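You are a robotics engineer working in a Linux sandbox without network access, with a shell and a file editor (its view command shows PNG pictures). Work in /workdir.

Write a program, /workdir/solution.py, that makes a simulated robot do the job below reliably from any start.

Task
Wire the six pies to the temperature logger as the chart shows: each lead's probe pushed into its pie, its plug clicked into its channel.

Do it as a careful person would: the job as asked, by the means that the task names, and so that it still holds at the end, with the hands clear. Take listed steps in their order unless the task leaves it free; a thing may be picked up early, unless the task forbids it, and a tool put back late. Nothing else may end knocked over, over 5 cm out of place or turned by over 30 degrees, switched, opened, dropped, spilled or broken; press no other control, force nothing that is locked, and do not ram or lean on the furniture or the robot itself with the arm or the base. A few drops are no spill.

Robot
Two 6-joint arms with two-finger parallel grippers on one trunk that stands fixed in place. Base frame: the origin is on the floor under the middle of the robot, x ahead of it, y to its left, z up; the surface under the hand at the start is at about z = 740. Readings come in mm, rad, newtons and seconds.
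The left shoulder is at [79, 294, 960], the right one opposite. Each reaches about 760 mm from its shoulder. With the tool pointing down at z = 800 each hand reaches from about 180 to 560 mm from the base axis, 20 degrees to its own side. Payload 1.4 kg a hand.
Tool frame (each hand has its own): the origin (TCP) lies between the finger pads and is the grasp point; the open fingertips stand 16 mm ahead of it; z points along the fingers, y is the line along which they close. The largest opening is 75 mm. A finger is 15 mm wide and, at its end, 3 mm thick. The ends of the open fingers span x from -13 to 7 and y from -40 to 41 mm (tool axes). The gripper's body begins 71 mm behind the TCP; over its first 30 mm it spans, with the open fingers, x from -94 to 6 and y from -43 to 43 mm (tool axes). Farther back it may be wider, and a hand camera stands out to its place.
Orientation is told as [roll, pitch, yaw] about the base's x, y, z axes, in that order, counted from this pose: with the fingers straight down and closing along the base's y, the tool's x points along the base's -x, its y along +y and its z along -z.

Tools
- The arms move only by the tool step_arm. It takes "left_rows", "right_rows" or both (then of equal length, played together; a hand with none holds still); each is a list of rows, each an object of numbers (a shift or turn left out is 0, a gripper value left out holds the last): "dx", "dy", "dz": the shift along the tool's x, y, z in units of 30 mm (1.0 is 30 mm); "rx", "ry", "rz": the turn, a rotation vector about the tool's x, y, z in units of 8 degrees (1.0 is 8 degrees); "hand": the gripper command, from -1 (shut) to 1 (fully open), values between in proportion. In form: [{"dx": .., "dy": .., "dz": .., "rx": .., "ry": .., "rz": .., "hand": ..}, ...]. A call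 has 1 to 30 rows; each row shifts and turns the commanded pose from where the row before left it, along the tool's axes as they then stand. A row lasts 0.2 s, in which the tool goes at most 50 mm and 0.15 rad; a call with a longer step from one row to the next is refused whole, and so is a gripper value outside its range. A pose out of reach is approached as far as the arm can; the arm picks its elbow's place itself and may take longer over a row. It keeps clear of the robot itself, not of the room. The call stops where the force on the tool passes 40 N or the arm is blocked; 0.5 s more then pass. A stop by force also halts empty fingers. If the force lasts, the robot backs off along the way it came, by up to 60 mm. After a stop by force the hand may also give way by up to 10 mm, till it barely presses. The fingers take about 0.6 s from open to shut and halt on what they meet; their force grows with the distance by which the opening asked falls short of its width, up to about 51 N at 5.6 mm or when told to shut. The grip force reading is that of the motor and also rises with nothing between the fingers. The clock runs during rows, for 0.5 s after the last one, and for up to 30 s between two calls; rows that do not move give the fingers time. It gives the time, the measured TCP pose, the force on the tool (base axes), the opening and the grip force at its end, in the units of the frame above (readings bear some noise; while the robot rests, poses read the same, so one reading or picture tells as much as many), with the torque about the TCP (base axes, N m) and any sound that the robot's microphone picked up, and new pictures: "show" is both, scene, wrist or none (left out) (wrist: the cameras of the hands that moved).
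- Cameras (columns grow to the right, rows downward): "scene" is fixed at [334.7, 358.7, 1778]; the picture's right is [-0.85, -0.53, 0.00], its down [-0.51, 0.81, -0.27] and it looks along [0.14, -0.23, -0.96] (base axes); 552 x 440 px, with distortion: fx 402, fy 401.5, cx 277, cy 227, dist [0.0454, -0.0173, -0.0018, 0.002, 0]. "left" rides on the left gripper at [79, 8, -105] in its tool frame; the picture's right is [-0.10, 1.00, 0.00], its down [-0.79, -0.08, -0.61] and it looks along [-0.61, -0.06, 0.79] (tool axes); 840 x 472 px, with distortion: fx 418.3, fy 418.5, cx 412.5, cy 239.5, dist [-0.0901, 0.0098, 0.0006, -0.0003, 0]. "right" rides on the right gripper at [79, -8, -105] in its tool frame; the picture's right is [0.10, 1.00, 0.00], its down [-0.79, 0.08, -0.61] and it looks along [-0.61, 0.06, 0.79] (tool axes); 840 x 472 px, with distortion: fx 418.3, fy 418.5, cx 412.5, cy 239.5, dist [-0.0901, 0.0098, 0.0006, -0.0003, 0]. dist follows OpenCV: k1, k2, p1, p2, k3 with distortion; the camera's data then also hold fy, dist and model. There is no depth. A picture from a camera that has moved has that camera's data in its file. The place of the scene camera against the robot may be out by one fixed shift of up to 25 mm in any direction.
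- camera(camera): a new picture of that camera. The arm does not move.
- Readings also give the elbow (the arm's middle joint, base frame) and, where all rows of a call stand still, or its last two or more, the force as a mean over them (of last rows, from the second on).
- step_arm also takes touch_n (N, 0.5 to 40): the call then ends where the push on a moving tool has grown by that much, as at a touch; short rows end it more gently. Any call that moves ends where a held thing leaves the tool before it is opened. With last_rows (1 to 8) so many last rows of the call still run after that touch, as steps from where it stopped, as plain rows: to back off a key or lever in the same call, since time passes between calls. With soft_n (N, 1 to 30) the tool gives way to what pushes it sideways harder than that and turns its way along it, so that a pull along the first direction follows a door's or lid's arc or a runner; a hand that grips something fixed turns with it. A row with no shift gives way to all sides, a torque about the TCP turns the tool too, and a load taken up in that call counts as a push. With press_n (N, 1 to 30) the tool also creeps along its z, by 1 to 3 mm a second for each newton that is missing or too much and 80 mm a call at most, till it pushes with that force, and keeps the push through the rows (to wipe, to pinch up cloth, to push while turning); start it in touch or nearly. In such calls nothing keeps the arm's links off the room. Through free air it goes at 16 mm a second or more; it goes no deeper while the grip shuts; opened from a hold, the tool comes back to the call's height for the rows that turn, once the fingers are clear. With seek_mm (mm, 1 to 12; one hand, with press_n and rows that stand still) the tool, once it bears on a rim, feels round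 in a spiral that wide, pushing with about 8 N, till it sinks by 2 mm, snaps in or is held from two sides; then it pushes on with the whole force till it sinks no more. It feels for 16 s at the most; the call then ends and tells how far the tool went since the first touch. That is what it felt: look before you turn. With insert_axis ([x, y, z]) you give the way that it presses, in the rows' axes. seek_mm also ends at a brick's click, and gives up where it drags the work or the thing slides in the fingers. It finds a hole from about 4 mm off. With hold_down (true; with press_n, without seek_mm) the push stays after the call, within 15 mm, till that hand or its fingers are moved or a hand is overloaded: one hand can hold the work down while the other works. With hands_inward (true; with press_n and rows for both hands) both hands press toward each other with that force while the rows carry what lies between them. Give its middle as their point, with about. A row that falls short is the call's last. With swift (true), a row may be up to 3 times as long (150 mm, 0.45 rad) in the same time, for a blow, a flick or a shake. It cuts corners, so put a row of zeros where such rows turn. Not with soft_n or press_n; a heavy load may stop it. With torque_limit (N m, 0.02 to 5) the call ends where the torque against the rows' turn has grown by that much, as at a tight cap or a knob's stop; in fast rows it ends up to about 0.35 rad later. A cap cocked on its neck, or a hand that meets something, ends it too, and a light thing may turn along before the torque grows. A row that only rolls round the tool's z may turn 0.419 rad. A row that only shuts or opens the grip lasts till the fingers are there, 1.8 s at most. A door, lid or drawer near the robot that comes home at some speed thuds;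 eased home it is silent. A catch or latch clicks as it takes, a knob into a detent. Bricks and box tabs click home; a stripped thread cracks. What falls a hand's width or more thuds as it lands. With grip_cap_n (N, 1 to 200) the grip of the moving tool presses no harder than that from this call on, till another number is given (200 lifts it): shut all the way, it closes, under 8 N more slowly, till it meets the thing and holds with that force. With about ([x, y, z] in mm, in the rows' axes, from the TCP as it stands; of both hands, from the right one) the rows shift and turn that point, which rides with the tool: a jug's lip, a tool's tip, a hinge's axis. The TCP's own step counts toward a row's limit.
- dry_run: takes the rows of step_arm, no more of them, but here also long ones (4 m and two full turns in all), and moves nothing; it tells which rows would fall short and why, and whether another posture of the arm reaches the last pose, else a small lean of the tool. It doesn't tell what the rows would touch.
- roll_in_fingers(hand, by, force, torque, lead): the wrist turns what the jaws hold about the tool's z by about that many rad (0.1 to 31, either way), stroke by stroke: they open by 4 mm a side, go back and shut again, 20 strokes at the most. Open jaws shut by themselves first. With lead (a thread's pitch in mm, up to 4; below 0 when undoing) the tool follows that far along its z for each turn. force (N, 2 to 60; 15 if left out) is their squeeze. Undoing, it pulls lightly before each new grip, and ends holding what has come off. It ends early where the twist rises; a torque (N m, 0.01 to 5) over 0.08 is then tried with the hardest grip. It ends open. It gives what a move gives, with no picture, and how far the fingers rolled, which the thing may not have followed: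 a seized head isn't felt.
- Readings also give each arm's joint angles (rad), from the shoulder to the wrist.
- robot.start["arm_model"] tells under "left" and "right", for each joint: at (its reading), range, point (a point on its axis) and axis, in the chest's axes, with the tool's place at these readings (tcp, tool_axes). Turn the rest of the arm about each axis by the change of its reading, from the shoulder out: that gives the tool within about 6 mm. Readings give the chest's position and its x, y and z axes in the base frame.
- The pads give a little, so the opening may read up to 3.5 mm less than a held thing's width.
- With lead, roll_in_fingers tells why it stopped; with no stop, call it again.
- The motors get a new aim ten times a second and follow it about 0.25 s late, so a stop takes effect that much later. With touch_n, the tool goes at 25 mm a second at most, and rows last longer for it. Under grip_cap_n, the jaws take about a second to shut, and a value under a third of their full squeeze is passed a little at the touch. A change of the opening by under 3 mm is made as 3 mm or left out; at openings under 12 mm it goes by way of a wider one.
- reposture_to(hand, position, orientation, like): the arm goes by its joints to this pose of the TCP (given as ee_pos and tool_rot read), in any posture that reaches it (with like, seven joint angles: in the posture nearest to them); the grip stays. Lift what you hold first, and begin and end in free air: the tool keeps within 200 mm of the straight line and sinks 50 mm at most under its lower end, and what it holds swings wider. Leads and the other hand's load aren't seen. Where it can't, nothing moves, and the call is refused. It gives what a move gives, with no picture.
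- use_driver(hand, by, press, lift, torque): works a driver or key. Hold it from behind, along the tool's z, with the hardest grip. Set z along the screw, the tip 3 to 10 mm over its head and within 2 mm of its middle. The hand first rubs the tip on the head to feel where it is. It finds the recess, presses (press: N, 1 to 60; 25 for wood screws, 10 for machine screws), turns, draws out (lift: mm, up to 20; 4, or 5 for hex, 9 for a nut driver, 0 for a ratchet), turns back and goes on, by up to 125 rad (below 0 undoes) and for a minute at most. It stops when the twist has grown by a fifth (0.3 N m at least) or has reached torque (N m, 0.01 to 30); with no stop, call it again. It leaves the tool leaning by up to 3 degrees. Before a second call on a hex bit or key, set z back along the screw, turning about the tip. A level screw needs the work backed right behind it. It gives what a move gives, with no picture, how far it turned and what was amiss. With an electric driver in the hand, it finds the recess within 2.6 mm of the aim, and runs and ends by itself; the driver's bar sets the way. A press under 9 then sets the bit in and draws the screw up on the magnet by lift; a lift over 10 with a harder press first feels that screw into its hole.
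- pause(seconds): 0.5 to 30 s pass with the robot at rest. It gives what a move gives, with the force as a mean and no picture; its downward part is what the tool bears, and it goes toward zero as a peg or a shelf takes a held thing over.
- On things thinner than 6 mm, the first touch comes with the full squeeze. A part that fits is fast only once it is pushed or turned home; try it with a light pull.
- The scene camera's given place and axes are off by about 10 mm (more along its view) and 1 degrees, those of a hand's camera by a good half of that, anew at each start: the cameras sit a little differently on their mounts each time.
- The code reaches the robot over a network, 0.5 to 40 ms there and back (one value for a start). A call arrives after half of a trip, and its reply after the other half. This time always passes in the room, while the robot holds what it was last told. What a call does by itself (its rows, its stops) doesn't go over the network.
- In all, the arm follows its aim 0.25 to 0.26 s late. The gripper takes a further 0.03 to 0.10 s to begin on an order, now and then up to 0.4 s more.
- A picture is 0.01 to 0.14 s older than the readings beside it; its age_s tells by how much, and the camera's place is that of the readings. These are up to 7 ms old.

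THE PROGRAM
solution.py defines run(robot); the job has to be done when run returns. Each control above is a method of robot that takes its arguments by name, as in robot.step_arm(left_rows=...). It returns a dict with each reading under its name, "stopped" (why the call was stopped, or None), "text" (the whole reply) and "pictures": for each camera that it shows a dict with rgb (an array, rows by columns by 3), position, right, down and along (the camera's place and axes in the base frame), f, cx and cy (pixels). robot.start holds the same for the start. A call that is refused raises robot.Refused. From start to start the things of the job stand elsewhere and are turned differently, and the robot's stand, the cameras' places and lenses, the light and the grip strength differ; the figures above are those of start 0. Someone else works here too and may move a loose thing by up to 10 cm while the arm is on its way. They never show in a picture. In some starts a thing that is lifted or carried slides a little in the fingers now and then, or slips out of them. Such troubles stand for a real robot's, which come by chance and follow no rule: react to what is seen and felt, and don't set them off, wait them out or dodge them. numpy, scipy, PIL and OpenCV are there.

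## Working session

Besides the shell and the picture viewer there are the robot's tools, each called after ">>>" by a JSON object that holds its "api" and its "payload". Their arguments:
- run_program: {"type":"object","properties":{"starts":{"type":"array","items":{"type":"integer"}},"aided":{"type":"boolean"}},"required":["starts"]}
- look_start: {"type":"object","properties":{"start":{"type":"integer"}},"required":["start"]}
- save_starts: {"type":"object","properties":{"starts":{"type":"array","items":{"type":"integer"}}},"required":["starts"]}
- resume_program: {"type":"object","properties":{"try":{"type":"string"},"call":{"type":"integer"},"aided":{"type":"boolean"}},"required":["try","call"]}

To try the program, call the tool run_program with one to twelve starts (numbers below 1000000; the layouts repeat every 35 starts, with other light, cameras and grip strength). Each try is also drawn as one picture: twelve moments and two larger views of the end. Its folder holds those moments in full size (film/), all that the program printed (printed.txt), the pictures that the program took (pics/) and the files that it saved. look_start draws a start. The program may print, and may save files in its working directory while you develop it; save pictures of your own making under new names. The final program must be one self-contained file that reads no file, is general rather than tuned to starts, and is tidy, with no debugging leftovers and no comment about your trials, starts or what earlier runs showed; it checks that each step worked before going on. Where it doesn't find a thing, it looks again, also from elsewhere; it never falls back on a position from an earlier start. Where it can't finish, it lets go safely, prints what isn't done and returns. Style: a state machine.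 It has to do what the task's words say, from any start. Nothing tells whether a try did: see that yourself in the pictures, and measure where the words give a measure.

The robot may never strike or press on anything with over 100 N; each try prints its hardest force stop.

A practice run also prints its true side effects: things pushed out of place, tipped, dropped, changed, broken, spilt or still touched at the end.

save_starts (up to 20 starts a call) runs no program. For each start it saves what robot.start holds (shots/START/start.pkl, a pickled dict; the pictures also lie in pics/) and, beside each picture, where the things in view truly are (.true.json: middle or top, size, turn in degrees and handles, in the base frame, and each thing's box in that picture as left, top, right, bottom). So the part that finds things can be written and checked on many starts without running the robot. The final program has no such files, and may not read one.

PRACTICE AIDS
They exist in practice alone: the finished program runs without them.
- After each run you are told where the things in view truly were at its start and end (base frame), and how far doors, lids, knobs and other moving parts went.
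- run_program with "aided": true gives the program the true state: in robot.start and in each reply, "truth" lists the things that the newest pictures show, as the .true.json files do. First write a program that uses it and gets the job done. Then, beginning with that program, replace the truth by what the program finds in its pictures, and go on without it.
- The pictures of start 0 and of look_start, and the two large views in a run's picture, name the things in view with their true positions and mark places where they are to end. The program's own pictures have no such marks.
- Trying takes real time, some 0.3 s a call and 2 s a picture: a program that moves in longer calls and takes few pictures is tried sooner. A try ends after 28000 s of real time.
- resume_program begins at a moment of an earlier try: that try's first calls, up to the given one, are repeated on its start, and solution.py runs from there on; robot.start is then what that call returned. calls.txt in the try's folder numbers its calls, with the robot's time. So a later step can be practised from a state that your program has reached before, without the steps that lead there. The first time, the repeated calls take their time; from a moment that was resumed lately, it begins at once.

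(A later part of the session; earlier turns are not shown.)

```bash
cd /workdir; cat dev/p8_job.py; cat dev/p5_pick.py
```

```text
# ---------------------------------------------------------------- the job

# The chart: each lead's colour, its pie and its channel.
CHART = {"blue": ("A", 5), "black": ("B", 2), "purple": ("C", 6), "red": ("D", 3), "green": ("E", 1), "white": ("F", 4)}
# The leads that are laid out on either side of the tin, from the tin outward.
LEADS = {"left": ("green", "blue", "red"), "right": ("black", "white", "purple")}
# The order of the work. The blue lead crosses the most sockets, so it comes last.
ORDER = "black", "white", "purple", "green", "red", "blue"


class Task:
    """One end to be put into its hole."""

    def __init__(self, arm, colour, kind):
        self.arm, self.colour, self.kind = arm, colour, kind
        pie, channel = CHART[colour]
        self.hole = "ABCDEF".index(pie) if kind == "probe" else 5 + channel
        self.partner = None                  # the lead's other end
        self.done = False
        self.failures = 0

    def __str__(self):
        return "the %s %s" % (self.colour, self.kind)


class Job:
    """The state machine. Each state is a method that returns the name of the next one."""

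    TRIES = 4
    AFTER_TROUBLE = {"survey": "survey", "release": "retreat", "recover": "retreat", "retreat": "choose",
                     "inspect": "finish", "finish": None}

    def __init__(self, robot):
        self.rig = Rig(robot)
        self.tasks = []
        self.state = "survey"
        self.surveys = 0
        self.task = self.arm = self.end = self.held = self.landing = self.hole = None
        self.pinned = False                  # whether the lead of the end that is sought runs under the logger
        self.stances = []                    # those tried with the end that is held

    def run(self):
        while self.state:
            H.state(self)  # dev
            try:
                self.state = getattr(self, self.state)()
            except (Trouble, self.rig.robot.Refused) as trouble:
                print("%s: %s" % (self.state, trouble))
                H.log("TROUBLE", trouble)  # dev
                self.state = self.AFTER_TROUBLE.get(self.state, "recover")

    def survey(self):
        rig, self.surveys = self.rig, self.surveys + 1
        if self.surveys > 2:
            return "finish"
        survey(rig)
        across = np.r_[PIE_GRID[:, 1], SOCKET_ROW[:, 1]]
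        for colour in ORDER:
            arm = rig.left if colour in LEADS["left"] else rig.right
            probe, plug = Task(arm, colour, "probe"), Task(arm, colour, "plug")
            probe.partner, plug.partner = plug, probe
            # The end whose hole is nearer to the lead's side goes first: it drags the other end least.
            self.tasks += sorted((probe, plug), key=lambda task: -arm.side * across[task.hole])
        return "choose"

    def choose(self):
        waiting = [task for task in self.tasks if task.hole not in self.rig.standing and task.failures < self.TRIES]
        if not waiting:
            return "inspect"
        self.task = min(waiting, key=lambda task: task.failures // 2)
        if self.arm not in (None, self.task.arm):
            go_home(self.rig, self.arm)
        self.arm, self.held, self.rig.snapped = self.task.arm, None, False
        return "seek"

    def seek(self):
        task, arm = self.task, self.arm
        last = task.partner.hole in self.rig.standing
        out = min(230 + 75 * LEADS[arm.name].index(task.colour), 280 if last else 400)
        hint = np.array([380, self.rig.tin[1] + arm.side * out, AXIS_Z])
        kinds = (task.kind,) if last else (task.kind, task.partner.kind)
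        self.end = seek(self.rig, arm, task.colour, kinds, hint)
        self.pinned = self.end.pinned and not last
        return "approach"

    def approach(self):
        self.end, *self.landing = approach(self.rig, self.arm, self.task.colour, self.end)
        return "pick"

    def pick(self):
        self.held = pick(self.rig, self.arm, self.task.colour, self.end, *self.landing, self.pinned)
        return "swing"

    def swing(self):
        rig, arm, task = self.rig, self.arm, self.task
        swings = plan_swing(rig, arm, self.held, task.hole)
        tether = rig.holes[task.partner.hole] + 42 * UP if task.partner.hole in rig.standing else None
        meet(rig, arm, self.held, tether)
        self.held = pivot(rig, arm, task.colour, self.held, *swings)
        part(rig, arm)
        self.held = in_hand(arm.look(), task.colour, self.held, (6, 3, 1, 0, 1), (4, 2.5, 2, .7, 2), trust=.5)
        self.stances = []
        return "hover"

    def hover(self):
        self.hole, stance = hover(self.rig, self.arm, self.held, self.task.hole, self.stances)
        self.stances.append(stance)
        return "enter"

    def enter(self):
        task, self.rig.snapped = self.task, False
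        self.held, entered = enter(self.rig, self.arm, task.colour, self.held, task.hole, self.hole, self.stances[-1])
        if not entered and len(self.stances) == 3:
            raise Trouble("%s does not find its hole" % task)
        return "push" if entered else "hover"

    def push(self):
        for _ in range(3):
            if push_home(self.rig, self.arm, self.held):
                return "release"
            loosen(self.arm)                 # this lets the end line up with its hole
            self.arm.stay(opening=0, grip_cap_n=FULL_GRIP)
        raise Trouble("%s does not snap in" % self.task)

    def release(self):
        self.task.done, self.held = self.rig.snapped, None
        self.rig.standing.add(self.task.hole)
        withdraw(self.arm)
        rise(self.arm, OVER_LEADS)
        H.draw(self.arm.look(), [], "left", sc=1)  # dev
        return "choose"

    def recover(self):
        """Lay down what the hand holds, or leave it where it is if it is fast in its hole."""
        rig, arm, task = self.rig, self.arm, self.task
        task.failures += 1
        H.draw(arm.look(), [], "trouble", sc=1)  # dev
        arm.relax()
        if abs(rig.other(arm).pose[0][1] - home_pose(rig.other(arm))[0][1]) > 40:
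            part(rig, arm)
        if self.held is None or not holding(arm):
            return "retreat"
        arm.stay(opening=0, grip_cap_n=FULL_GRIP)
        entered = norm(self.held.carried(*arm.pose).along(PIN_LENGTH[task.kind] / 2) - rig.holes[task.hole]) < 18
        if entered and (rig.snapped or not draw_out(arm)):
            arm.relax()
            return "release"
        rise(arm, OVER_ENDS)
        set_down(rig, arm, self.held, self.end.grip)
        return "retreat"

    def retreat(self):
        """Take both hands home, open, and see whether tin and logger are still in their places."""
        rig, arm = self.rig, self.arm
        arm.relax()
        arm.stay(2, opening=max(arm.width, RELEASE_OPENING))
        rise(arm, OVER_LEADS)
        go_home(rig)
        look_over(rig)
        return "choose"

    def inspect(self):
        """See that no end has come out again."""
        go_home(self.rig)
        empty = look_over(self.rig)
        self.rig.standing -= empty
        for task in self.tasks:
            if task.hole in empty:
                task.done, task.failures = False, task.failures + 1
        return "choose" if empty else "finish"

    def finish(self):
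        left = [str(task) for task in self.tasks if not task.done] if self.tasks else ["all of the wiring"]
        print("not done: " + ", ".join(left) if left else "all six pies are wired")
        go_home(self.rig)


def run(robot):
    robot = H.wrap(robot)  # dev
    Job(robot).run()


# ---------------------------------------------------------------- finding and picking up an end

GRIP = np.array([-.4, 0, 16 - BODY_RADIUS])      # where the axis of a held end passes between the pads
LIGHT_GRIP, FULL_GRIP = 3, 200
RELEASE_OPENING = 22
SEEMS_FARTHER = 2.0                              # by how much blur makes a held end look too far from the camera


def holding(arm):
    return 8.5 < arm.width < 13.5


def hand_points(width):
    """Points all over a gripper and its camera, in the tool frame."""
    parts = hand_parts(width) + [box_corners((58, -25, -130), (100, 25, -90))]
    share = np.linspace(0, .5, 4)[:, None, None, None]
    points = np.vstack([(share * part[:, None] + (1 - share) * part[None]).reshape(-1, 3) for part in parts])
    return points[np.unique(np.round(points / 4), axis=0, return_index=True)[1]]


def hand_clearance(rig, p, R, opening):
    return rig.clearance(p[..., None, :] + hand_points(opening) @ inverse(R)).min(-1)


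def runs_underneath(rig, sight, end):
    """Whether the lead is seen to run straight from this end to the logger, on a course that goes well under it."""
    pose, low, high = rig.boxes()[2]
    back = BODY_LENGTH[end.kind] + np.arange(0, 190, 10)
    strand = (end.along(-back) - np.r_[pose[:2], 0]) @ about_z(pose[2])
    distance = box_distance(strand[:, :2], low[:2], high[:2])
    edge = back[np.argmax(distance < 12)]
    lead = sight.band(end, sight.own, -edge, 30 - edge, np.arange(-5, 6))
    H.log("underneath", round(-distance.min()), len(lead) and lead.max(1).mean())  # dev
    return end.sure and distance.min() < -14 and len(lead) > 0 and lead.max(1).mean() > .85


def ends_in_view(rig, arm, colour, kinds, middle, half):
    furniture = [placed(box_corners(low, high), pose, 0) for pose, low, high in rig.boxes()]
    view = arm.look()
    sight = Sight(view, colour, furniture + own_hand(view))
    ends = lying_ends(sight, kinds, middle, half)
    for end in ends:
        end.pinned = len(ends) > 1 and any(runs_underneath(rig, sight, other) for other in ends[:2])
    H.log("ends", colour, *[f"| {e.kind} {e.middle} {heading(-e.axis):.0f} q{e.quality:.2f} s{e.score:.2f} l{e.lead:.2f} f{e.filled:.2f} {e.sure}" for e in ends])  # dev
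    H.draw(view, ends, "ends", sc=1)  # dev
    return ends


def seek(rig, arm, colour, kinds, hint):
    """Look the table over, beginning at hint, for an end of the first of the kinds that still lie on it."""
    places = [np.array([x, rig.tin[1] + arm.side * y, AXIS_Z]) for x, y in
              ((370, 220), (380, 340), (490, 270), (270, 280), (470, 420), (300, 420), (250, 180), (540, 180))]
    places.sort(key=lambda place: norm(place - hint) + 1e3 * (norm(place - hint) < 60))
    doubtful = []
    for place in [hint] + places:
        arm.move(viewpoint(arm, place, 330, 0, 0, ahead=3), opening=FULL_OPENING)
        ends = ends_in_view(rig, arm, colour, kinds, place, (200, 250))
        for end in sorted(ends, key=lambda end: end.kind != kinds[0])[:2]:
            if end.kind == kinds[0] or not end.sure:
                ahead = np.interp(end.middle[0], (250, 300), (18, 9))     # so that the robot's frame hides no pin
                arm.move(viewpoint(arm, end.middle, 280, np.clip(heading(-end.axis), -60, 60), 0, ahead))
                for close in ends_in_view(rig, arm, colour, kinds, end.middle, (75, 75)):
                    if close.kind == kinds[0] and close.score > .7:
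                        alike = [other for other in doubtful if norm(other.tip - close.tip) < 12]
                        if close.sure or len(alike) > 1:
                            return close
                        doubtful.append(close)
    if not doubtful:
        raise Trouble("the %s %s is not found" % (colour, kinds[0]))
    return max(doubtful, key=lambda end: end.score + end.lead)


def grasp_pose(end, tilt, roll, height=0.0, aside=0.0):
    R = rot(np.multiply.outer(np.radians(roll), end.axis)) @ leaning(heading(-end.axis), tilt)
    return end.grip + R @ ([0, aside, -height] - GRIP), R


def plan_grasp(rig, arm, end):
    """Tilt and roll with which the hand reaches a lying end clear of tin and logger; None if there are none."""
    leans = np.array(list(itertools.product((0, 8, 16, 24, -10), (0, 7, -7, 14, -14, 20, -20))), float)
    tilt, roll = leans.T
    room = np.minimum(*(arm.room(*grasp_pose(end, tilt, roll, height)) for height in (-8, 50)))
    gap = hand_clearance(rig, *grasp_pose(end, tilt, roll), 22)
    cost = np.abs(roll) + .4 * np.abs(tilt) + 5 * np.maximum(0, 5 - gap) + 200 * np.maximum(0, .1 - room) + 1e3 * (room < .01)
    for k in np.argsort(cost)[:12]:
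        H.log("grasp plan", leans[k], f"gap {gap[k]:.0f} room {room[k]:.2f} cost {cost[k]:.0f}")  # dev
        if cost[k] < 100 and arm.reaches(*(grasp_pose(end, *leans[k], height) for height in (50, -12))):
            return leans[k]
    return None


def refit(view, colour, end, spans, table=None):
    """A lying end as a new picture shows it, and that picture's Sight; table is its height, once it has been felt."""
    sight = Sight(view, colour, own_hand(view))
    lying = end.kind, view.on_plane(view.project(end.middle), (table or TABLE_Z) + BODY_RADIUS), heading(end.axis)
    place = level_end(*lying)
    found = sight.refine(place, sight.search(place, spans)[0], np.full(3, 9.0))
    was_pitched = end.axis[2] < 0
    if found.quality < .82 and (was_pitched or table is None):
        place = pitched_end(*lying, view.pos)
        pitched = sight.refine(place, sight.search(place, spans + (2,))[0], np.full(4, 9.0))
        H.log(f"level q{found.quality:.2f} pitched {-pitched.axis[2] * 57:.0f} q{pitched.quality:.2f}")  # dev
        if pitched.axis[2] < -.12 and pitched.quality > found.quality + (.03 if was_pitched else .08):
            found = pitched
    H.log("refit", found.middle - end.middle, f"{heading(-found.axis):.1f} q{found.quality:.2f} seen{found.seen:.2f}")  # dev
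    H.draw(view, [found], "refit", 100)  # dev
    if found.quality < .25:
        raise Trouble("the %s %s has moved" % (colour, end.kind))
    return found, sight


def bare_beside(sight, end):
    """How far the table is bare on either side of the place where a lying end is gripped."""
    across, reaches = np.arange(7.5, 19), []
    for sign in (-1, 1):
        points = end.grip + np.arange(-5, 8)[:, None, None] * end.axis + sign * across[:, None] * np.cross(end.axis, UP)
        points[..., 2] = TABLE_Z + 3
        clutter = sight.view.sample(points, (1 - sight.bare) * sight.shown)[0].mean(0)
        reaches.append(across[np.argmax(np.r_[clutter[:-1] > .3, True])])
    return np.array(reaches)


def in_hand(view, colour, held, spans, spread, trust=0.0, known=None, least=.2):
    """The held end, in the tool frame, as its hand's camera shows it with at least some quality.

    Its size tells its distance only roughly, so that gets the given trust. For the rest the end
    keeps its expected distance or, if a known direction is given, its expected place along that."""
    view = in_tool_frame(view)
    sight, place = Sight(view, colour, own_hand(view)), near_held(held)
    found = sight.refine(place, sight.search(place, spans)[0], np.array(spread))
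    H.draw(view, [found], "hand", 100)  # dev
    if not holding(view) or found.quality < least:
        raise Trouble("the %s %s is not in the fingers" % (colour, held.kind))
    found.gain = found.quality - sight.quality(place(np.zeros((1, 5))))[0][0]
    ray = unit(found.tip - view.pos)
    known = ray if known is None else known
    farther = (found.grip - held.grip) @ known / (ray @ known)
    found.front = found.front - ray * ((1 - trust) * farther + trust * SEEMS_FARTHER)
    H.log("in hand", found.grip, f"swing {swing_of(found):.1f} skew {found.axis[1] * 57:.1f} farther {farther:.1f} q{found.quality:.2f} gain{found.gain:.2f} seen{found.seen:.2f} w{view.width} needle {sight.needle(found, 17, 30):.2f}")  # dev
    return found


def in_hand_again(view, colour, held):
    """The held end as it was known, unless a new picture shows clearly that it has slipped."""
    found = in_hand(view, colour, held, (4, 2, 1, 0, 1), (4, 2.5, 2, .7, 2), least=-1)
    H.log("slipped" if found.gain > .08 + max(held.quality - found.quality, 0) else "as before", found.tip - held.tip)  # dev
    return found if found.gain > .08 + max(held.quality - found.quality, 0) else held


def lower_to_table(arm, p, R, depths):
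    """Go down along the fingers past a pose until they bear on the table; its height by the arm's reckoning."""
    for depth in depths:
        arm.nudge(p + depth * R[:, 2], R, free=depth < 0)
        if depth > 0 and arm.pose[0][2] - p[2] + depth > 2 and arm.force[2] > 1.5:
            break
    p, R = arm.pose
    return p[2] + np.min(np.vstack(hand_parts(arm.width)[:2]) @ R[2])


def approach(rig, arm, colour, end):
    """Bring the hand over a lying end; the end, the hand's lean, and how far the table is bare beside it."""
    lean = plan_grasp(rig, arm, end)
    if lean is None:
        raise Trouble("the %s %s lies where the hand cannot take it" % (colour, end.kind))
    p, R = grasp_pose(end, *lean, 50)
    above = np.r_[p[:2], max(p[2], arm.pose[0][2] - 25)]
    arm.move(*(nearest_in_reach(arm, point, R, (p, R)) for point in (above, p + 14 * end.axis)), opening=34)
    end, sight = refit(arm.look(), colour, end, (8, 8, 2))
    return end, lean, bare_beside(sight, end)


def tow_clear(rig, arm):
    """Draw the lead of the held end out from under the logger: low, outward and to the rear, so that it peels off."""
    R = leaning(-45 * arm.side, 20)
    way = placed(np.array([[-20, 290, 0], [50, 340, 0], [80, 385, 0]]) * [1, arm.side, 1], rig.logger, TABLE_Z + 45)
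    arm.move(*(nearest_in_reach(arm, p, R, (p - [150, 0, 0], R)) for p in way), step=14)


def pick(rig, arm, colour, end, lean, bare, pinned):
    """Take a lying end by the rear of its body; the end in the tool frame."""
    gaps = np.clip(bare - 5, 4.5, 11)
    gaps = np.maximum(gaps, np.minimum(bare - 5, 20 - gaps[::-1]))
    aside, slack = (gaps[1] - gaps[0]) / 2, np.clip(gaps.min() - 7, 1.5, 3)
    over = lambda height: grasp_pose(end, *lean, height, aside)
    lifted = lambda: end.grip[2] - end.middle[2] + end.raised
    H.log("landing", bare, gaps)  # dev
    arm.move(over(14), step=15, opening=max(gaps.sum(), 14))
    end = refit(arm.look(), colour, end, (3, 3, 1))[0]
    arm.nudge(*over(9))
    depths = (-3, 3, 7, 11)
    for again in (True, True, False):
        table = lower_to_table(arm, *over(-lifted()), depths)
        end = refit(arm.look(), colour, end, (4, 4, 1), table)[0]
        p, R = arm.pose
        miss = (end.grip - p) @ R - GRIP + [0, aside, 0]
        H.log("at table", miss, f"table {table:.1f} lifted {lifted():.1f}")  # dev
        if not again or lifted() > 3 or abs(miss[0]) < 1.5 and abs(miss[1]) < slack + 1:
            break
        arm.nudge(*over(2 + max(miss[2], 0)), free=False)
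        depths = (3, 7)
    if lifted() > 3:
        arm.settle(*over(0), tolerance=1.2, rounds=2)
    p, R = arm.pose
    arm.stay(opening=0, grip_cap_n=FULL_GRIP)
    H.log("gripped", arm.width)  # dev
    if not holding(arm):
        raise Trouble("the fingers did not close on the %s %s alone" % (colour, end.kind))
    axis = unit(end.axis @ R * [1, 0, 1])
    held = End(end.kind, (end.grip - p) @ R * [1, 0, 1] + GRIP_TO_FRONT[end.kind] * axis, axis)
    way_up = [over(20)]
    if pinned:
        arm.move(way_up.pop(), step=20)
        tow_clear(rig, arm)
        p, R = arm.pose
    arm.move(*way_up, nearest_in_reach(arm, np.r_[p[:2], TABLE_Z + 106], R, home_pose(arm)), step=20)
    return in_hand(arm.look(), colour, held, (6, 0, 1, 0, 1), (9, 2, 2, .5, 2), known=unit(np.cross(axis, [0, 1, 0])))


def set_down(rig, arm, held, near):
    """Lay the held end on open table near a place, letting it swing level about its tip in a light grip."""
    spots = near * [1, 1, 0] + np.array([[x, arm.side * y, TABLE_Z] for x in range(-60, 121, 30) for y in range(-60, 121, 30)])
    cost = norm(spots - near) + 4 * np.maximum(75 - rig.clearance(spots), 0) + 4 * np.maximum(rig.tin[0] - 30 - spots[:, 0], 0)
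    spot = spots[cost.argmin()]
    tilts = np.clip(swing_of(held) - 90, -15, 0) + np.arange(0, 41, 10)
    Rs = leaning(heading(spot - arm.base) / 2, tilts)
    k = np.argmax(np.minimum(arm.room(spot + 90 * UP, Rs), arm.room(spot, Rs)) > .04)
    R, level = Rs[k], swung(held, 90 + tilts[k])
    tip = spot + R @ (level.tip - level.grip)
    p = tip - R @ held.tip
    above = nearest_in_reach(arm, np.r_[p[:2], 900], R, home_pose(arm))
    arm.move(above, (np.r_[p[:2], max(p[2], TABLE_Z + 16) + 20], R))
    arm.stay(opening=0, grip_cap_n=LIGHT_GRIP)
    for share in np.linspace(0, 1, 6):
        end = swung(held, swing_of(held) + share * (swing_of(level) - swing_of(held)))
        p = tip - R @ end.tip
        arm.nudge(np.r_[p[:2], max(p[2], TABLE_Z + 16)], R, free=False)
        if arm.force[2] > 9:
            break
    arm.relax()
    arm.stay(2, opening=RELEASE_OPENING)
    arm.move((arm.pose[0] + 30 * UP, R), above, step=25)
```

```bash
cd /workdir; cat dev/p2_arm.py
```

```text
# ---------------------------------------------------------------- the arms

STIFFNESS = np.array([80.0, 80, 80, 12, 10, 10])                 # of the joints, N m/rad
STICKING = np.radians([.22, .33, .18, .25, .2, .25])              # how far each joint trails its aim
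# The controller keeps these spheres round the left hand (centre in its tool frame, radius) out of these boxes.
HAND_SPHERES = np.array([[76, 14, -132, 46], [-30, 20, -65, 75], [-30, -20, -65, 75], [-12, 49, -187, 28],
                         [-12, -49, -187, 28], [4, 38, -4, 34], [4, -38, -4, 34]], float)
FRAME_BOXES = np.array([[[-500, -420, 0], [142, 420, 845]], [[-500, 266, 0], [89, 334, 983]]], float)


class Trouble(Exception):
    """A step did not work."""


def room_from_frame(p, R, side):
    """How far a hand stays from the robot's own frame, with 200 mm counted like a radian of a joint's room."""
    mirror = [1, side, 1]
    centres = (p[..., None, :] + (HAND_SPHERES[:, :3] * mirror) @ inverse(R)) * mirror
    gaps = np.minimum(*(box_distance(centres, *box) for box in FRAME_BOXES)) - HAND_SPHERES[:, 3]
    return (gaps.min(-1) - 4) / 200


class Arm:
    """One arm. Poses (p, R) are true ones; read and commanded poses are in the motors' terms."""

    def __init__(self, rig, name):
        start = rig.robot.start
        self.rig, self.name = rig, name
        self.side = 1 if name == "left" else -1
        self.kin = Kinematics(start["arm_model"][name], np.array(start["chest position"]))
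        self.base = self.kin.points[0]
        self.errors = Errors(Errors.MEAN.copy())
        self.direction = np.zeros(6)
        self.turning_point = None
        self.sag = np.zeros(6)
        self.read(start)
        self.commanded, self.in_step = self.read_pose, True     # in_step: whether the commanded pose is known exactly
        camera = View(start["pictures"][name])
        p, R = self.read_pose
        self.mount = (camera.pos - p) @ R, R.T @ camera.R
        self.wood = wood_colour(camera.rgb)
        self.fingertips = []          # (point in the tool frame, pixel)
        self.sightings = []           # views in which holes were measured

    def read(self, reply):
        name = self.name
        self.q = np.array(reply[name + "_joint angles"])[self.kin.used]
        R = Rotation.from_euler("xyz", reply[name + "_tool_rot"]).as_matrix() @ FINGERS_DOWN
        self.read_pose = np.array(reply[name + "_ee_pos"], float), R
        self.force = np.array(reply[name + "_force"], float)
        self.torque = np.array(reply[name + "_ft_torque"], float)
        self.width, self.squeeze = reply[name + "_width"], reply[name + "_gripper_force"]
        if self.turning_point is None:
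            self.turning_point = self.q
        travel = self.q - self.turning_point
        self.direction = np.clip(self.direction + np.where(np.abs(travel) > .004, travel / .006, 0), -1, 1)
        self.turning_point = np.where(np.abs(travel) > .004, self.q, self.turning_point)

    @property
    def pose(self):
        return self.errors.correct(Posture(self.kin, self.q, self.direction), *self.read_pose)

    @property
    def camera_mount(self):
        """The camera's true place and axes in the tool frame."""
        return self.errors.mounted(*self.mount)

    def reading_for(self, p, R):
        """Pose to command, joint angles and room to the limits for true poses."""
        aim_p, aim_R, q = np.asarray(p, float), R, self.q
        for _ in range(3):
            q, _ = self.kin.solve(aim_p, aim_R, q)
            direction = np.clip(self.direction + (q - self.q) / .006, -1, 1)
            true_p, true_R = self.errors.correct(Posture(self.kin, q, direction), aim_p, aim_R)
            aim_p, aim_R = aim_p + p - true_p, R @ inverse(true_R) @ aim_R
        q, room = self.kin.solve(aim_p, aim_R, q)
        return aim_p, aim_R, q, np.minimum(room, room_from_frame(aim_p, aim_R, self.side))

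    def room(self, p, R):
        return self.reading_for(p, R)[3]

    def accepts(self, poses):
        """Whether the controller would take the tool through some poses to command."""
        commanded = self.commanded
        rows = self.rows(poses)
        self.commanded = commanded
        return "fall short" not in self.rig.robot.dry_run(**{self.name + "_rows": rows})["text"]

    def reaches(self, *poses):
        return self.accepts([self.reading_for(*pose)[:2] for pose in poses])

    def path(self, waypoints, step=44.0):
        """Poses to command, a row apart, through true waypoints: straight, or by the joints where they must."""
        poses, (p0, R0), q0 = [], self.commanded, self.q
        for p, R in waypoints:
            p1, R1, q1, room = self.reading_for(p, R)
            if room < 0:
                raise Trouble("a pose is out of the %s arm's reach" % self.name)
            swing = rotvec(R0.T @ R1)
            n = max(1, int(np.ceil(max(norm(p1 - p0) / step, norm(swing) / min(.13, step / 150)))))
            share = np.arange(1, n + 1)[:, None] / n
            ps, Rs = p0 + share * (p1 - p0), R0 @ rot(share * swing)
            if n > 2 and self.kin.solve(ps, Rs, q0 + share * (q1 - q0))[1].min() < .005:
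                share = np.arange(1, 2 * n + 1)[:, None] / (2 * n)
                ps, Rs = self.kin.forward(q0 + share * (q1 - q0))[:2]
                ps[-1], Rs[-1] = p1, R1
            poses += zip(ps, Rs)
            p0, R0, q0 = p1, R1, q1
        return poses

    def in_short_steps(self, poses):
        """The poses to command, with more between them where a row would be too long."""
        steps = []
        for (p0, R0), (p1, R1) in zip([self.commanded] + poses, poses):
            swing = rotvec(R0.T @ R1)
            n = int(max(norm(p1 - p0) / 46, norm(swing) / .14)) + 1
            steps += [(p0 + k / n * (p1 - p0), R0 @ rot(k / n * swing)) for k in range(1, n + 1)]
        return steps

    def rows(self, poses, opening=None):
        """Rows of step_arm that lead through poses to command."""
        rows = []
        for p, R in poses:
            p0, R0 = self.commanded
            values = np.r_[(p - p0) @ R0 / 30, np.degrees(rotvec(R0.T @ R)) / 8]
            rows.append(dict(zip(("dx", "dy", "dz", "rx", "ry", "rz"), map(float, values))))
            if opening is not None:
                rows[-1]["hand"] = 2 * opening / FULL_OPENING - 1
            self.commanded = p, R
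        return rows

    def move(self, *waypoints, step=44.0, opening=None, **options):
        return self.rig.drive({self: self.path(waypoints, step)}, opening, **options)

    def get_in_step(self):
        """Command the present aim outright, so that the rows start from a known one again."""
        p, R = self.commanded
        angles = Rotation.from_matrix(R @ FINGERS_DOWN).as_euler("xyz")
        like = np.insert(self.q, 2, 0)
        self.read(self.rig.robot.reposture_to(hand=self.name, position=p.tolist(), orientation=angles.tolist(), like=like.tolist()))
        self.in_step = True
        H.log("in step", self.name, self.read_pose[0] - p)  # dev

    def joints_for(self, pose):
        return self.kin.solve(*pose, self.q)[0]

    def learn_sag(self, way, trust):
        """Note how far the joints hang from their aims, having last moved the given way (-1 to 1)."""
        trailing = self.joints_for(self.commanded) - self.joints_for(self.read_pose)
        self.sag = self.sag + trust * (trailing - STICKING * way - self.sag)

    def reading_near(self, p, R):
        """The pose that will be read at a true pose nearby."""
        now_p, now_R = self.pose
        return self.read_pose[0] + p - now_p, R @ now_R.T @ self.read_pose[1]

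    def nudge(self, p, R, free=True, step=10.0):
        """A short move to a true pose that allows for the joints' sag and friction."""
        q, goal = self.joints_for(self.read_pose), self.joints_for(self.reading_near(p, R))
        way = np.sign(goal - q) * (np.abs(goal - q) > .0005)
        distance = norm(p - self.pose[0])
        if distance > 60:
            raise Trouble("the %s arm has not followed its commands" % self.name)
        shares = np.r_[np.linspace(0, 1, 2 + int(distance / step))[1:], 1]
        aims = q + shares[:, None] * (goal - q) + self.sag + STICKING * way
        reply = self.rig.drive({self: list(zip(*self.kin.forward(aims)[:2]))}, contact=True)
        if free and not reply["stopped"]:
            self.learn_sag(way, .5 * np.abs(way))
        H.log("nudge", self.name, f"asked {distance:.1f} left", p - self.pose[0], "F", self.force)  # dev
        return reply

    def settle(self, p, R, tolerance=.6, rounds=3):
        """Bring the tool close to a true pose nearby."""
        for _ in range(rounds):
            if norm(self.pose[0] - p) > tolerance:
                self.nudge(p, R)

    def pushing(self, q, force, point, wrist=1.0):
        """The pose to command for a push at a point of the tool, at joint angles q; the wrist does this share of its part."""
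        p, R, points, axes = self.kin.forward(q)
        torques = turn(np.cross(axes, ((p + turn(R, point))[..., None, :] - points) / 1000), force)
        return self.kin.forward(q + self.sag + torques / STIFFNESS * np.repeat([1, wrist], 3))[:2]

    def press(self, read_pose, forces, point=np.zeros(3)):
        """Command the tool to stay at a read pose, or pass through several, and push with one force after the other.

        Such a command lies far beyond the tool, and must not be one that the controller would cut short."""
        q = self.joints_for(read_pose)
        if q.ndim > 1:
            q = q + STICKING * np.tanh(np.diff(q, axis=0, prepend=[self.joints_for(self.read_pose)]) / .0005)
        for wrist, share in ((1, 1), (.85, 1), (.7, 1), (.5, 1), (.25, 1), (.5, .8), (.5, .6), (.5, .4)):
            poses = list(zip(*self.pushing(q, share * np.asarray(forces), point, wrist)))
            if not np.any(forces) or self.accepts(poses):
                if wrist < 1: H.log("wrist", wrist, share)  # dev
                return self.rig.drive({self: poses}, contact=True)
        raise Trouble("the %s arm has no room to push" % self.name)

    def relax(self):
        """Stop pushing on whatever the tool touches."""
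        self.press(self.read_pose, np.zeros((2, 3)))
        if norm(self.force) > 10:
            self.get_in_step()

    def stay(self, rows=1, opening=None, **options):
        return self.rig.drive({self: [self.commanded] * rows}, opening, contact=True, **options)

    def view(self, picture):
        view = View(picture)
        view.arm, view.q, view.direction = self, self.q, self.direction
        view.width, view.read_pose = self.width, (view.pos, view.R)
        view.wood, view.mount = self.wood, self.camera_mount
        self.locate(view)
        return view

    def locate(self, view):
        posture = Posture(self.kin, view.q, view.direction)
        view.pos, view.R = self.errors.correct(posture, *self.errors.mounted(*view.read_pose))

    def look(self):
        reply = self.rig.robot.camera(camera=self.name)
        view = self.view(reply["pictures"][self.name])
        H.seen(view)  # dev
        return view

    def measure_fingertips(self, view):
        p, R = self.camera_mount
        for sign in (-1, 1):
            point = (FINGERTIP + [0, view.width / 2, 0]) * [1, sign, 1]
            pixel = find_fingertip(view.rgb, view.pixels((point - p) @ R))
            if pixel is not None:
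                self.fingertips.append((point, pixel))


class Rig:
    """Both arms, and the tin and the logger by which they are calibrated."""

    def __init__(self, robot):
        self.robot = robot
        self.arms = self.left, self.right = Arm(self, "left"), Arm(self, "right")
        self.lens = View(robot.start["pictures"]["left"])
        self.tin = self.logger = None        # x, y, yaw
        self.tops = None
        self.standing = set()                # the holes in which ends stand
        self.snapped = False                 # whether a snap has been heard since this was cleared

    def other(self, arm):
        return self.right if arm is self.left else self.left

    def drive(self, paths, opening=None, contact=False, resume=True, **options):
        """Play paths of one or both arms; the last call's reply.

        Unless contact is meant, a stop is Trouble, and a call that ends early for another reason is resumed once."""
        before = {arm: arm.commanded for arm in paths}
        paths = {arm: arm.in_short_steps(path) for arm, path in paths.items()}
        count = min(max(map(len, paths.values())), 30)
        rows = {arm.name + "_rows": arm.rows((path + path[-1:] * count)[:count], opening) for arm, path in paths.items()}
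        reply = self.robot.step_arm(**rows, **options)
        for arm in self.arms:
            arm.read(reply)
        self.snapped |= "snap" in reply["text"]
        rest, fell_short = {}, False
        for arm, path in paths.items():
            (p, R), played = arm.read_pose, [before[arm]] + path[:count]
            gaps = [max(norm(p - aim_p), 220 * norm(rotvec(R.T @ aim_R))) for aim_p, aim_R in played]
            rest[arm] = path[count:]
            if reply["stopped"] or not contact and gaps[-1] > 20:
                H.log("RESYNC", arm.name, reply["stopped"], p - played[-1][0], [l for l in reply["text"].split("\n") if "[" not in l and "width" not in l and "force:" not in l])  # dev
                arm.commanded, arm.in_step, arm.sag = arm.read_pose, False, arm.sag * bool(reply["stopped"])
                rest[arm], fell_short = path[np.argmin(gaps):] * resume, True
            elif not contact:
                way = np.tanh((arm.joints_for(played[-1]) - arm.joints_for(played[-2])) / STICKING)
                arm.learn_sag(way, float(np.abs(way).max() > .5))
        if reply["stopped"] and not contact:
            raise Trouble(reply["stopped"])
        rest = {arm: path for arm, path in rest.items() if path and not reply["stopped"]}
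        return self.drive(rest, opening, contact, resume and not fell_short, **options) if rest else reply

    @property
    def holes(self):
        """Pies A to F, then sockets 1 to 6."""
        return self.holes_at(self.tin, self.logger)

    @staticmethod
    def holes_at(tin, logger):
        return np.vstack([placed(PIE_GRID, tin, PIE_Z), placed(SOCKET_ROW, logger, SOCKET_Z)])

    def boxes(self):
        """Pose, lowest and highest corner of the tin, its pies, the logger and the chart behind it."""
        return [(self.tin, [-96, -128, TABLE_Z], [81, 128, 777]), (self.tin, [-74, -115, 777], [74, 115, 795]),
                (self.logger, [-30, -123, TABLE_Z], [60, 123, SOCKET_Z]), (self.logger, [85, -165, TABLE_Z], [150, 165, 950])]

    def clearance(self, points):
        """Distance of points from the boxes and the standing ends; below 0 inside them."""
        distances = []
        for hole in self.holes[list(self.standing)]:
            offset = points - hole
            offset[..., 2] = np.maximum(offset[..., 2] - 42, 0)
            distances.append(norm(offset) - BODY_RADIUS)
        for pose, low, high in self.boxes():
            distances.append(box_distance((points - [pose[0], pose[1], 0]) @ about_z(pose[2]), low, high))
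        return np.min(distances, 0)

    def calibrate(self):
        """Fit both arms' errors and the places of tin and logger to everything that was measured."""
        size = len(Errors.MEAN)
        data = []
        for arm in self.arms:
            views = arm.sightings
            seen = [(i, k, uv) for i, view in enumerate(views) for k, uv in view.holes.items()]
            stack = lambda get: np.array([get(view) for view in views])
            posture = Posture(arm.kin, stack(lambda v: v.q), stack(lambda v: v.direction)) if views else None
            data.append((posture, stack(lambda v: v.read_pose[0]), stack(lambda v: v.read_pose[1]),
                         [np.array(c) for c in zip(*seen)], [np.array(c) for c in zip(*arm.fingertips)]))
        places = np.r_[self.tin, self.logger]

        def misfit(x, which):
            posture, p, R, seen, tips = data[which]
            scaled = x[6 + which * size:][:size]
            errors, parts = Errors(Errors.MEAN + scaled * Errors.SPREAD), [np.zeros((0, 2))]
            if seen:
                p, R = errors.correct(posture, *errors.mounted(p, R))
                index, hole, uv = seen
                points = self.holes_at(x[:3], x[3:6])[hole]
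                parts.append((self.lens.pixels(turn(inverse(R[index]), points - p[index])) - uv) / .7)
            if tips:
                p, R = errors.mounted(*self.arms[which].mount)
                parts.append((self.lens.pixels((tips[0] - p) @ R) - tips[1]) / .5)
            return np.r_[np.vstack(parts).ravel(), scaled]

        x = np.concatenate([places] + [(arm.errors.values - Errors.MEAN) / Errors.SPREAD for arm in self.arms])
        for _ in range(8):
            normal, gradient = np.diag(np.r_[np.full(6, 1e-3), np.zeros(2 * size)]), np.zeros(len(x))
            for which in (0, 1):
                free = np.r_[:6, 6 + which * size:6 + (which + 1) * size]
                r = misfit(x, which)
                J = np.array([misfit(x + 1e-3 * (np.arange(len(x)) == k), which) - r for k in free]) / 1e-3
                trust = np.r_[1 / (1 + r[:-size] ** 2 / 16), np.ones(size)]
                normal[np.ix_(free, free)] += J * trust @ J.T
                gradient[free] += J * trust @ r
            step = np.linalg.solve(normal, gradient)
            x = x - step
            if np.abs(step).max() < .05:
                break
        self.tin, self.logger = x[:3], x[3:6]
        for which, arm in enumerate(self.arms):
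            arm.errors = Errors(Errors.MEAN + x[6 + which * size:][:size] * Errors.SPREAD)
            for view in arm.sightings:
                arm.locate(view)

    def fit_view(self, view, points, pixels, spread=(30, 6)):
        """Correct a view's pose by known points; the largest misfit in pixels."""
        p, R = view.pos, view.R

        def misfit(x):
            view.pos, view.R = p + x[:3], rot(np.radians(x[3:])) @ R
            return np.r_[(view.project(points) - pixels).ravel() / .3, x / np.repeat(spread, 3)]

        misfit(least_squares(misfit, np.zeros(6)).x)
        return norm(view.project(points) - pixels).max()

    def row_is_known(self):
        return any(max(view.holes) > 5 for arm in self.arms for view in arm.sightings)

    def identify_holes(self, view, reach, warp):
        """Set view.holes = {index in self.holes: pixel} for the holes that the view shows.

        A part of the row of sockets counts only where it cannot be mistaken for another part."""
        holes, view.holes = self.holes, {}
        for first, kind, half in ((0, "pie", (85, 115)), (6, "socket", (45, 110))):
            pattern, pairs = holes[first:first + 6], {}
            pixels = find_holes(view, kind, pattern.mean(0), np.add(half, max(reach, 25)))
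            if len(pixels) >= 3:
                pairs = match_pattern(pattern, view.on_plane(pixels, pattern[0, 2]), reach, warp, 3 + 30 * warp)
            if len(pairs) >= (3 if kind == "pie" or reach < SOCKET_PITCH / 2 else 6):
                view.holes.update({first + k: pixels[j] for k, j in pairs.items()})
                self.fit_view(view, holes[list(view.holes)], np.array(list(view.holes.values())))
                reach = 14
            reach = reach if self.row_is_known() else 60
        return view.holes
```

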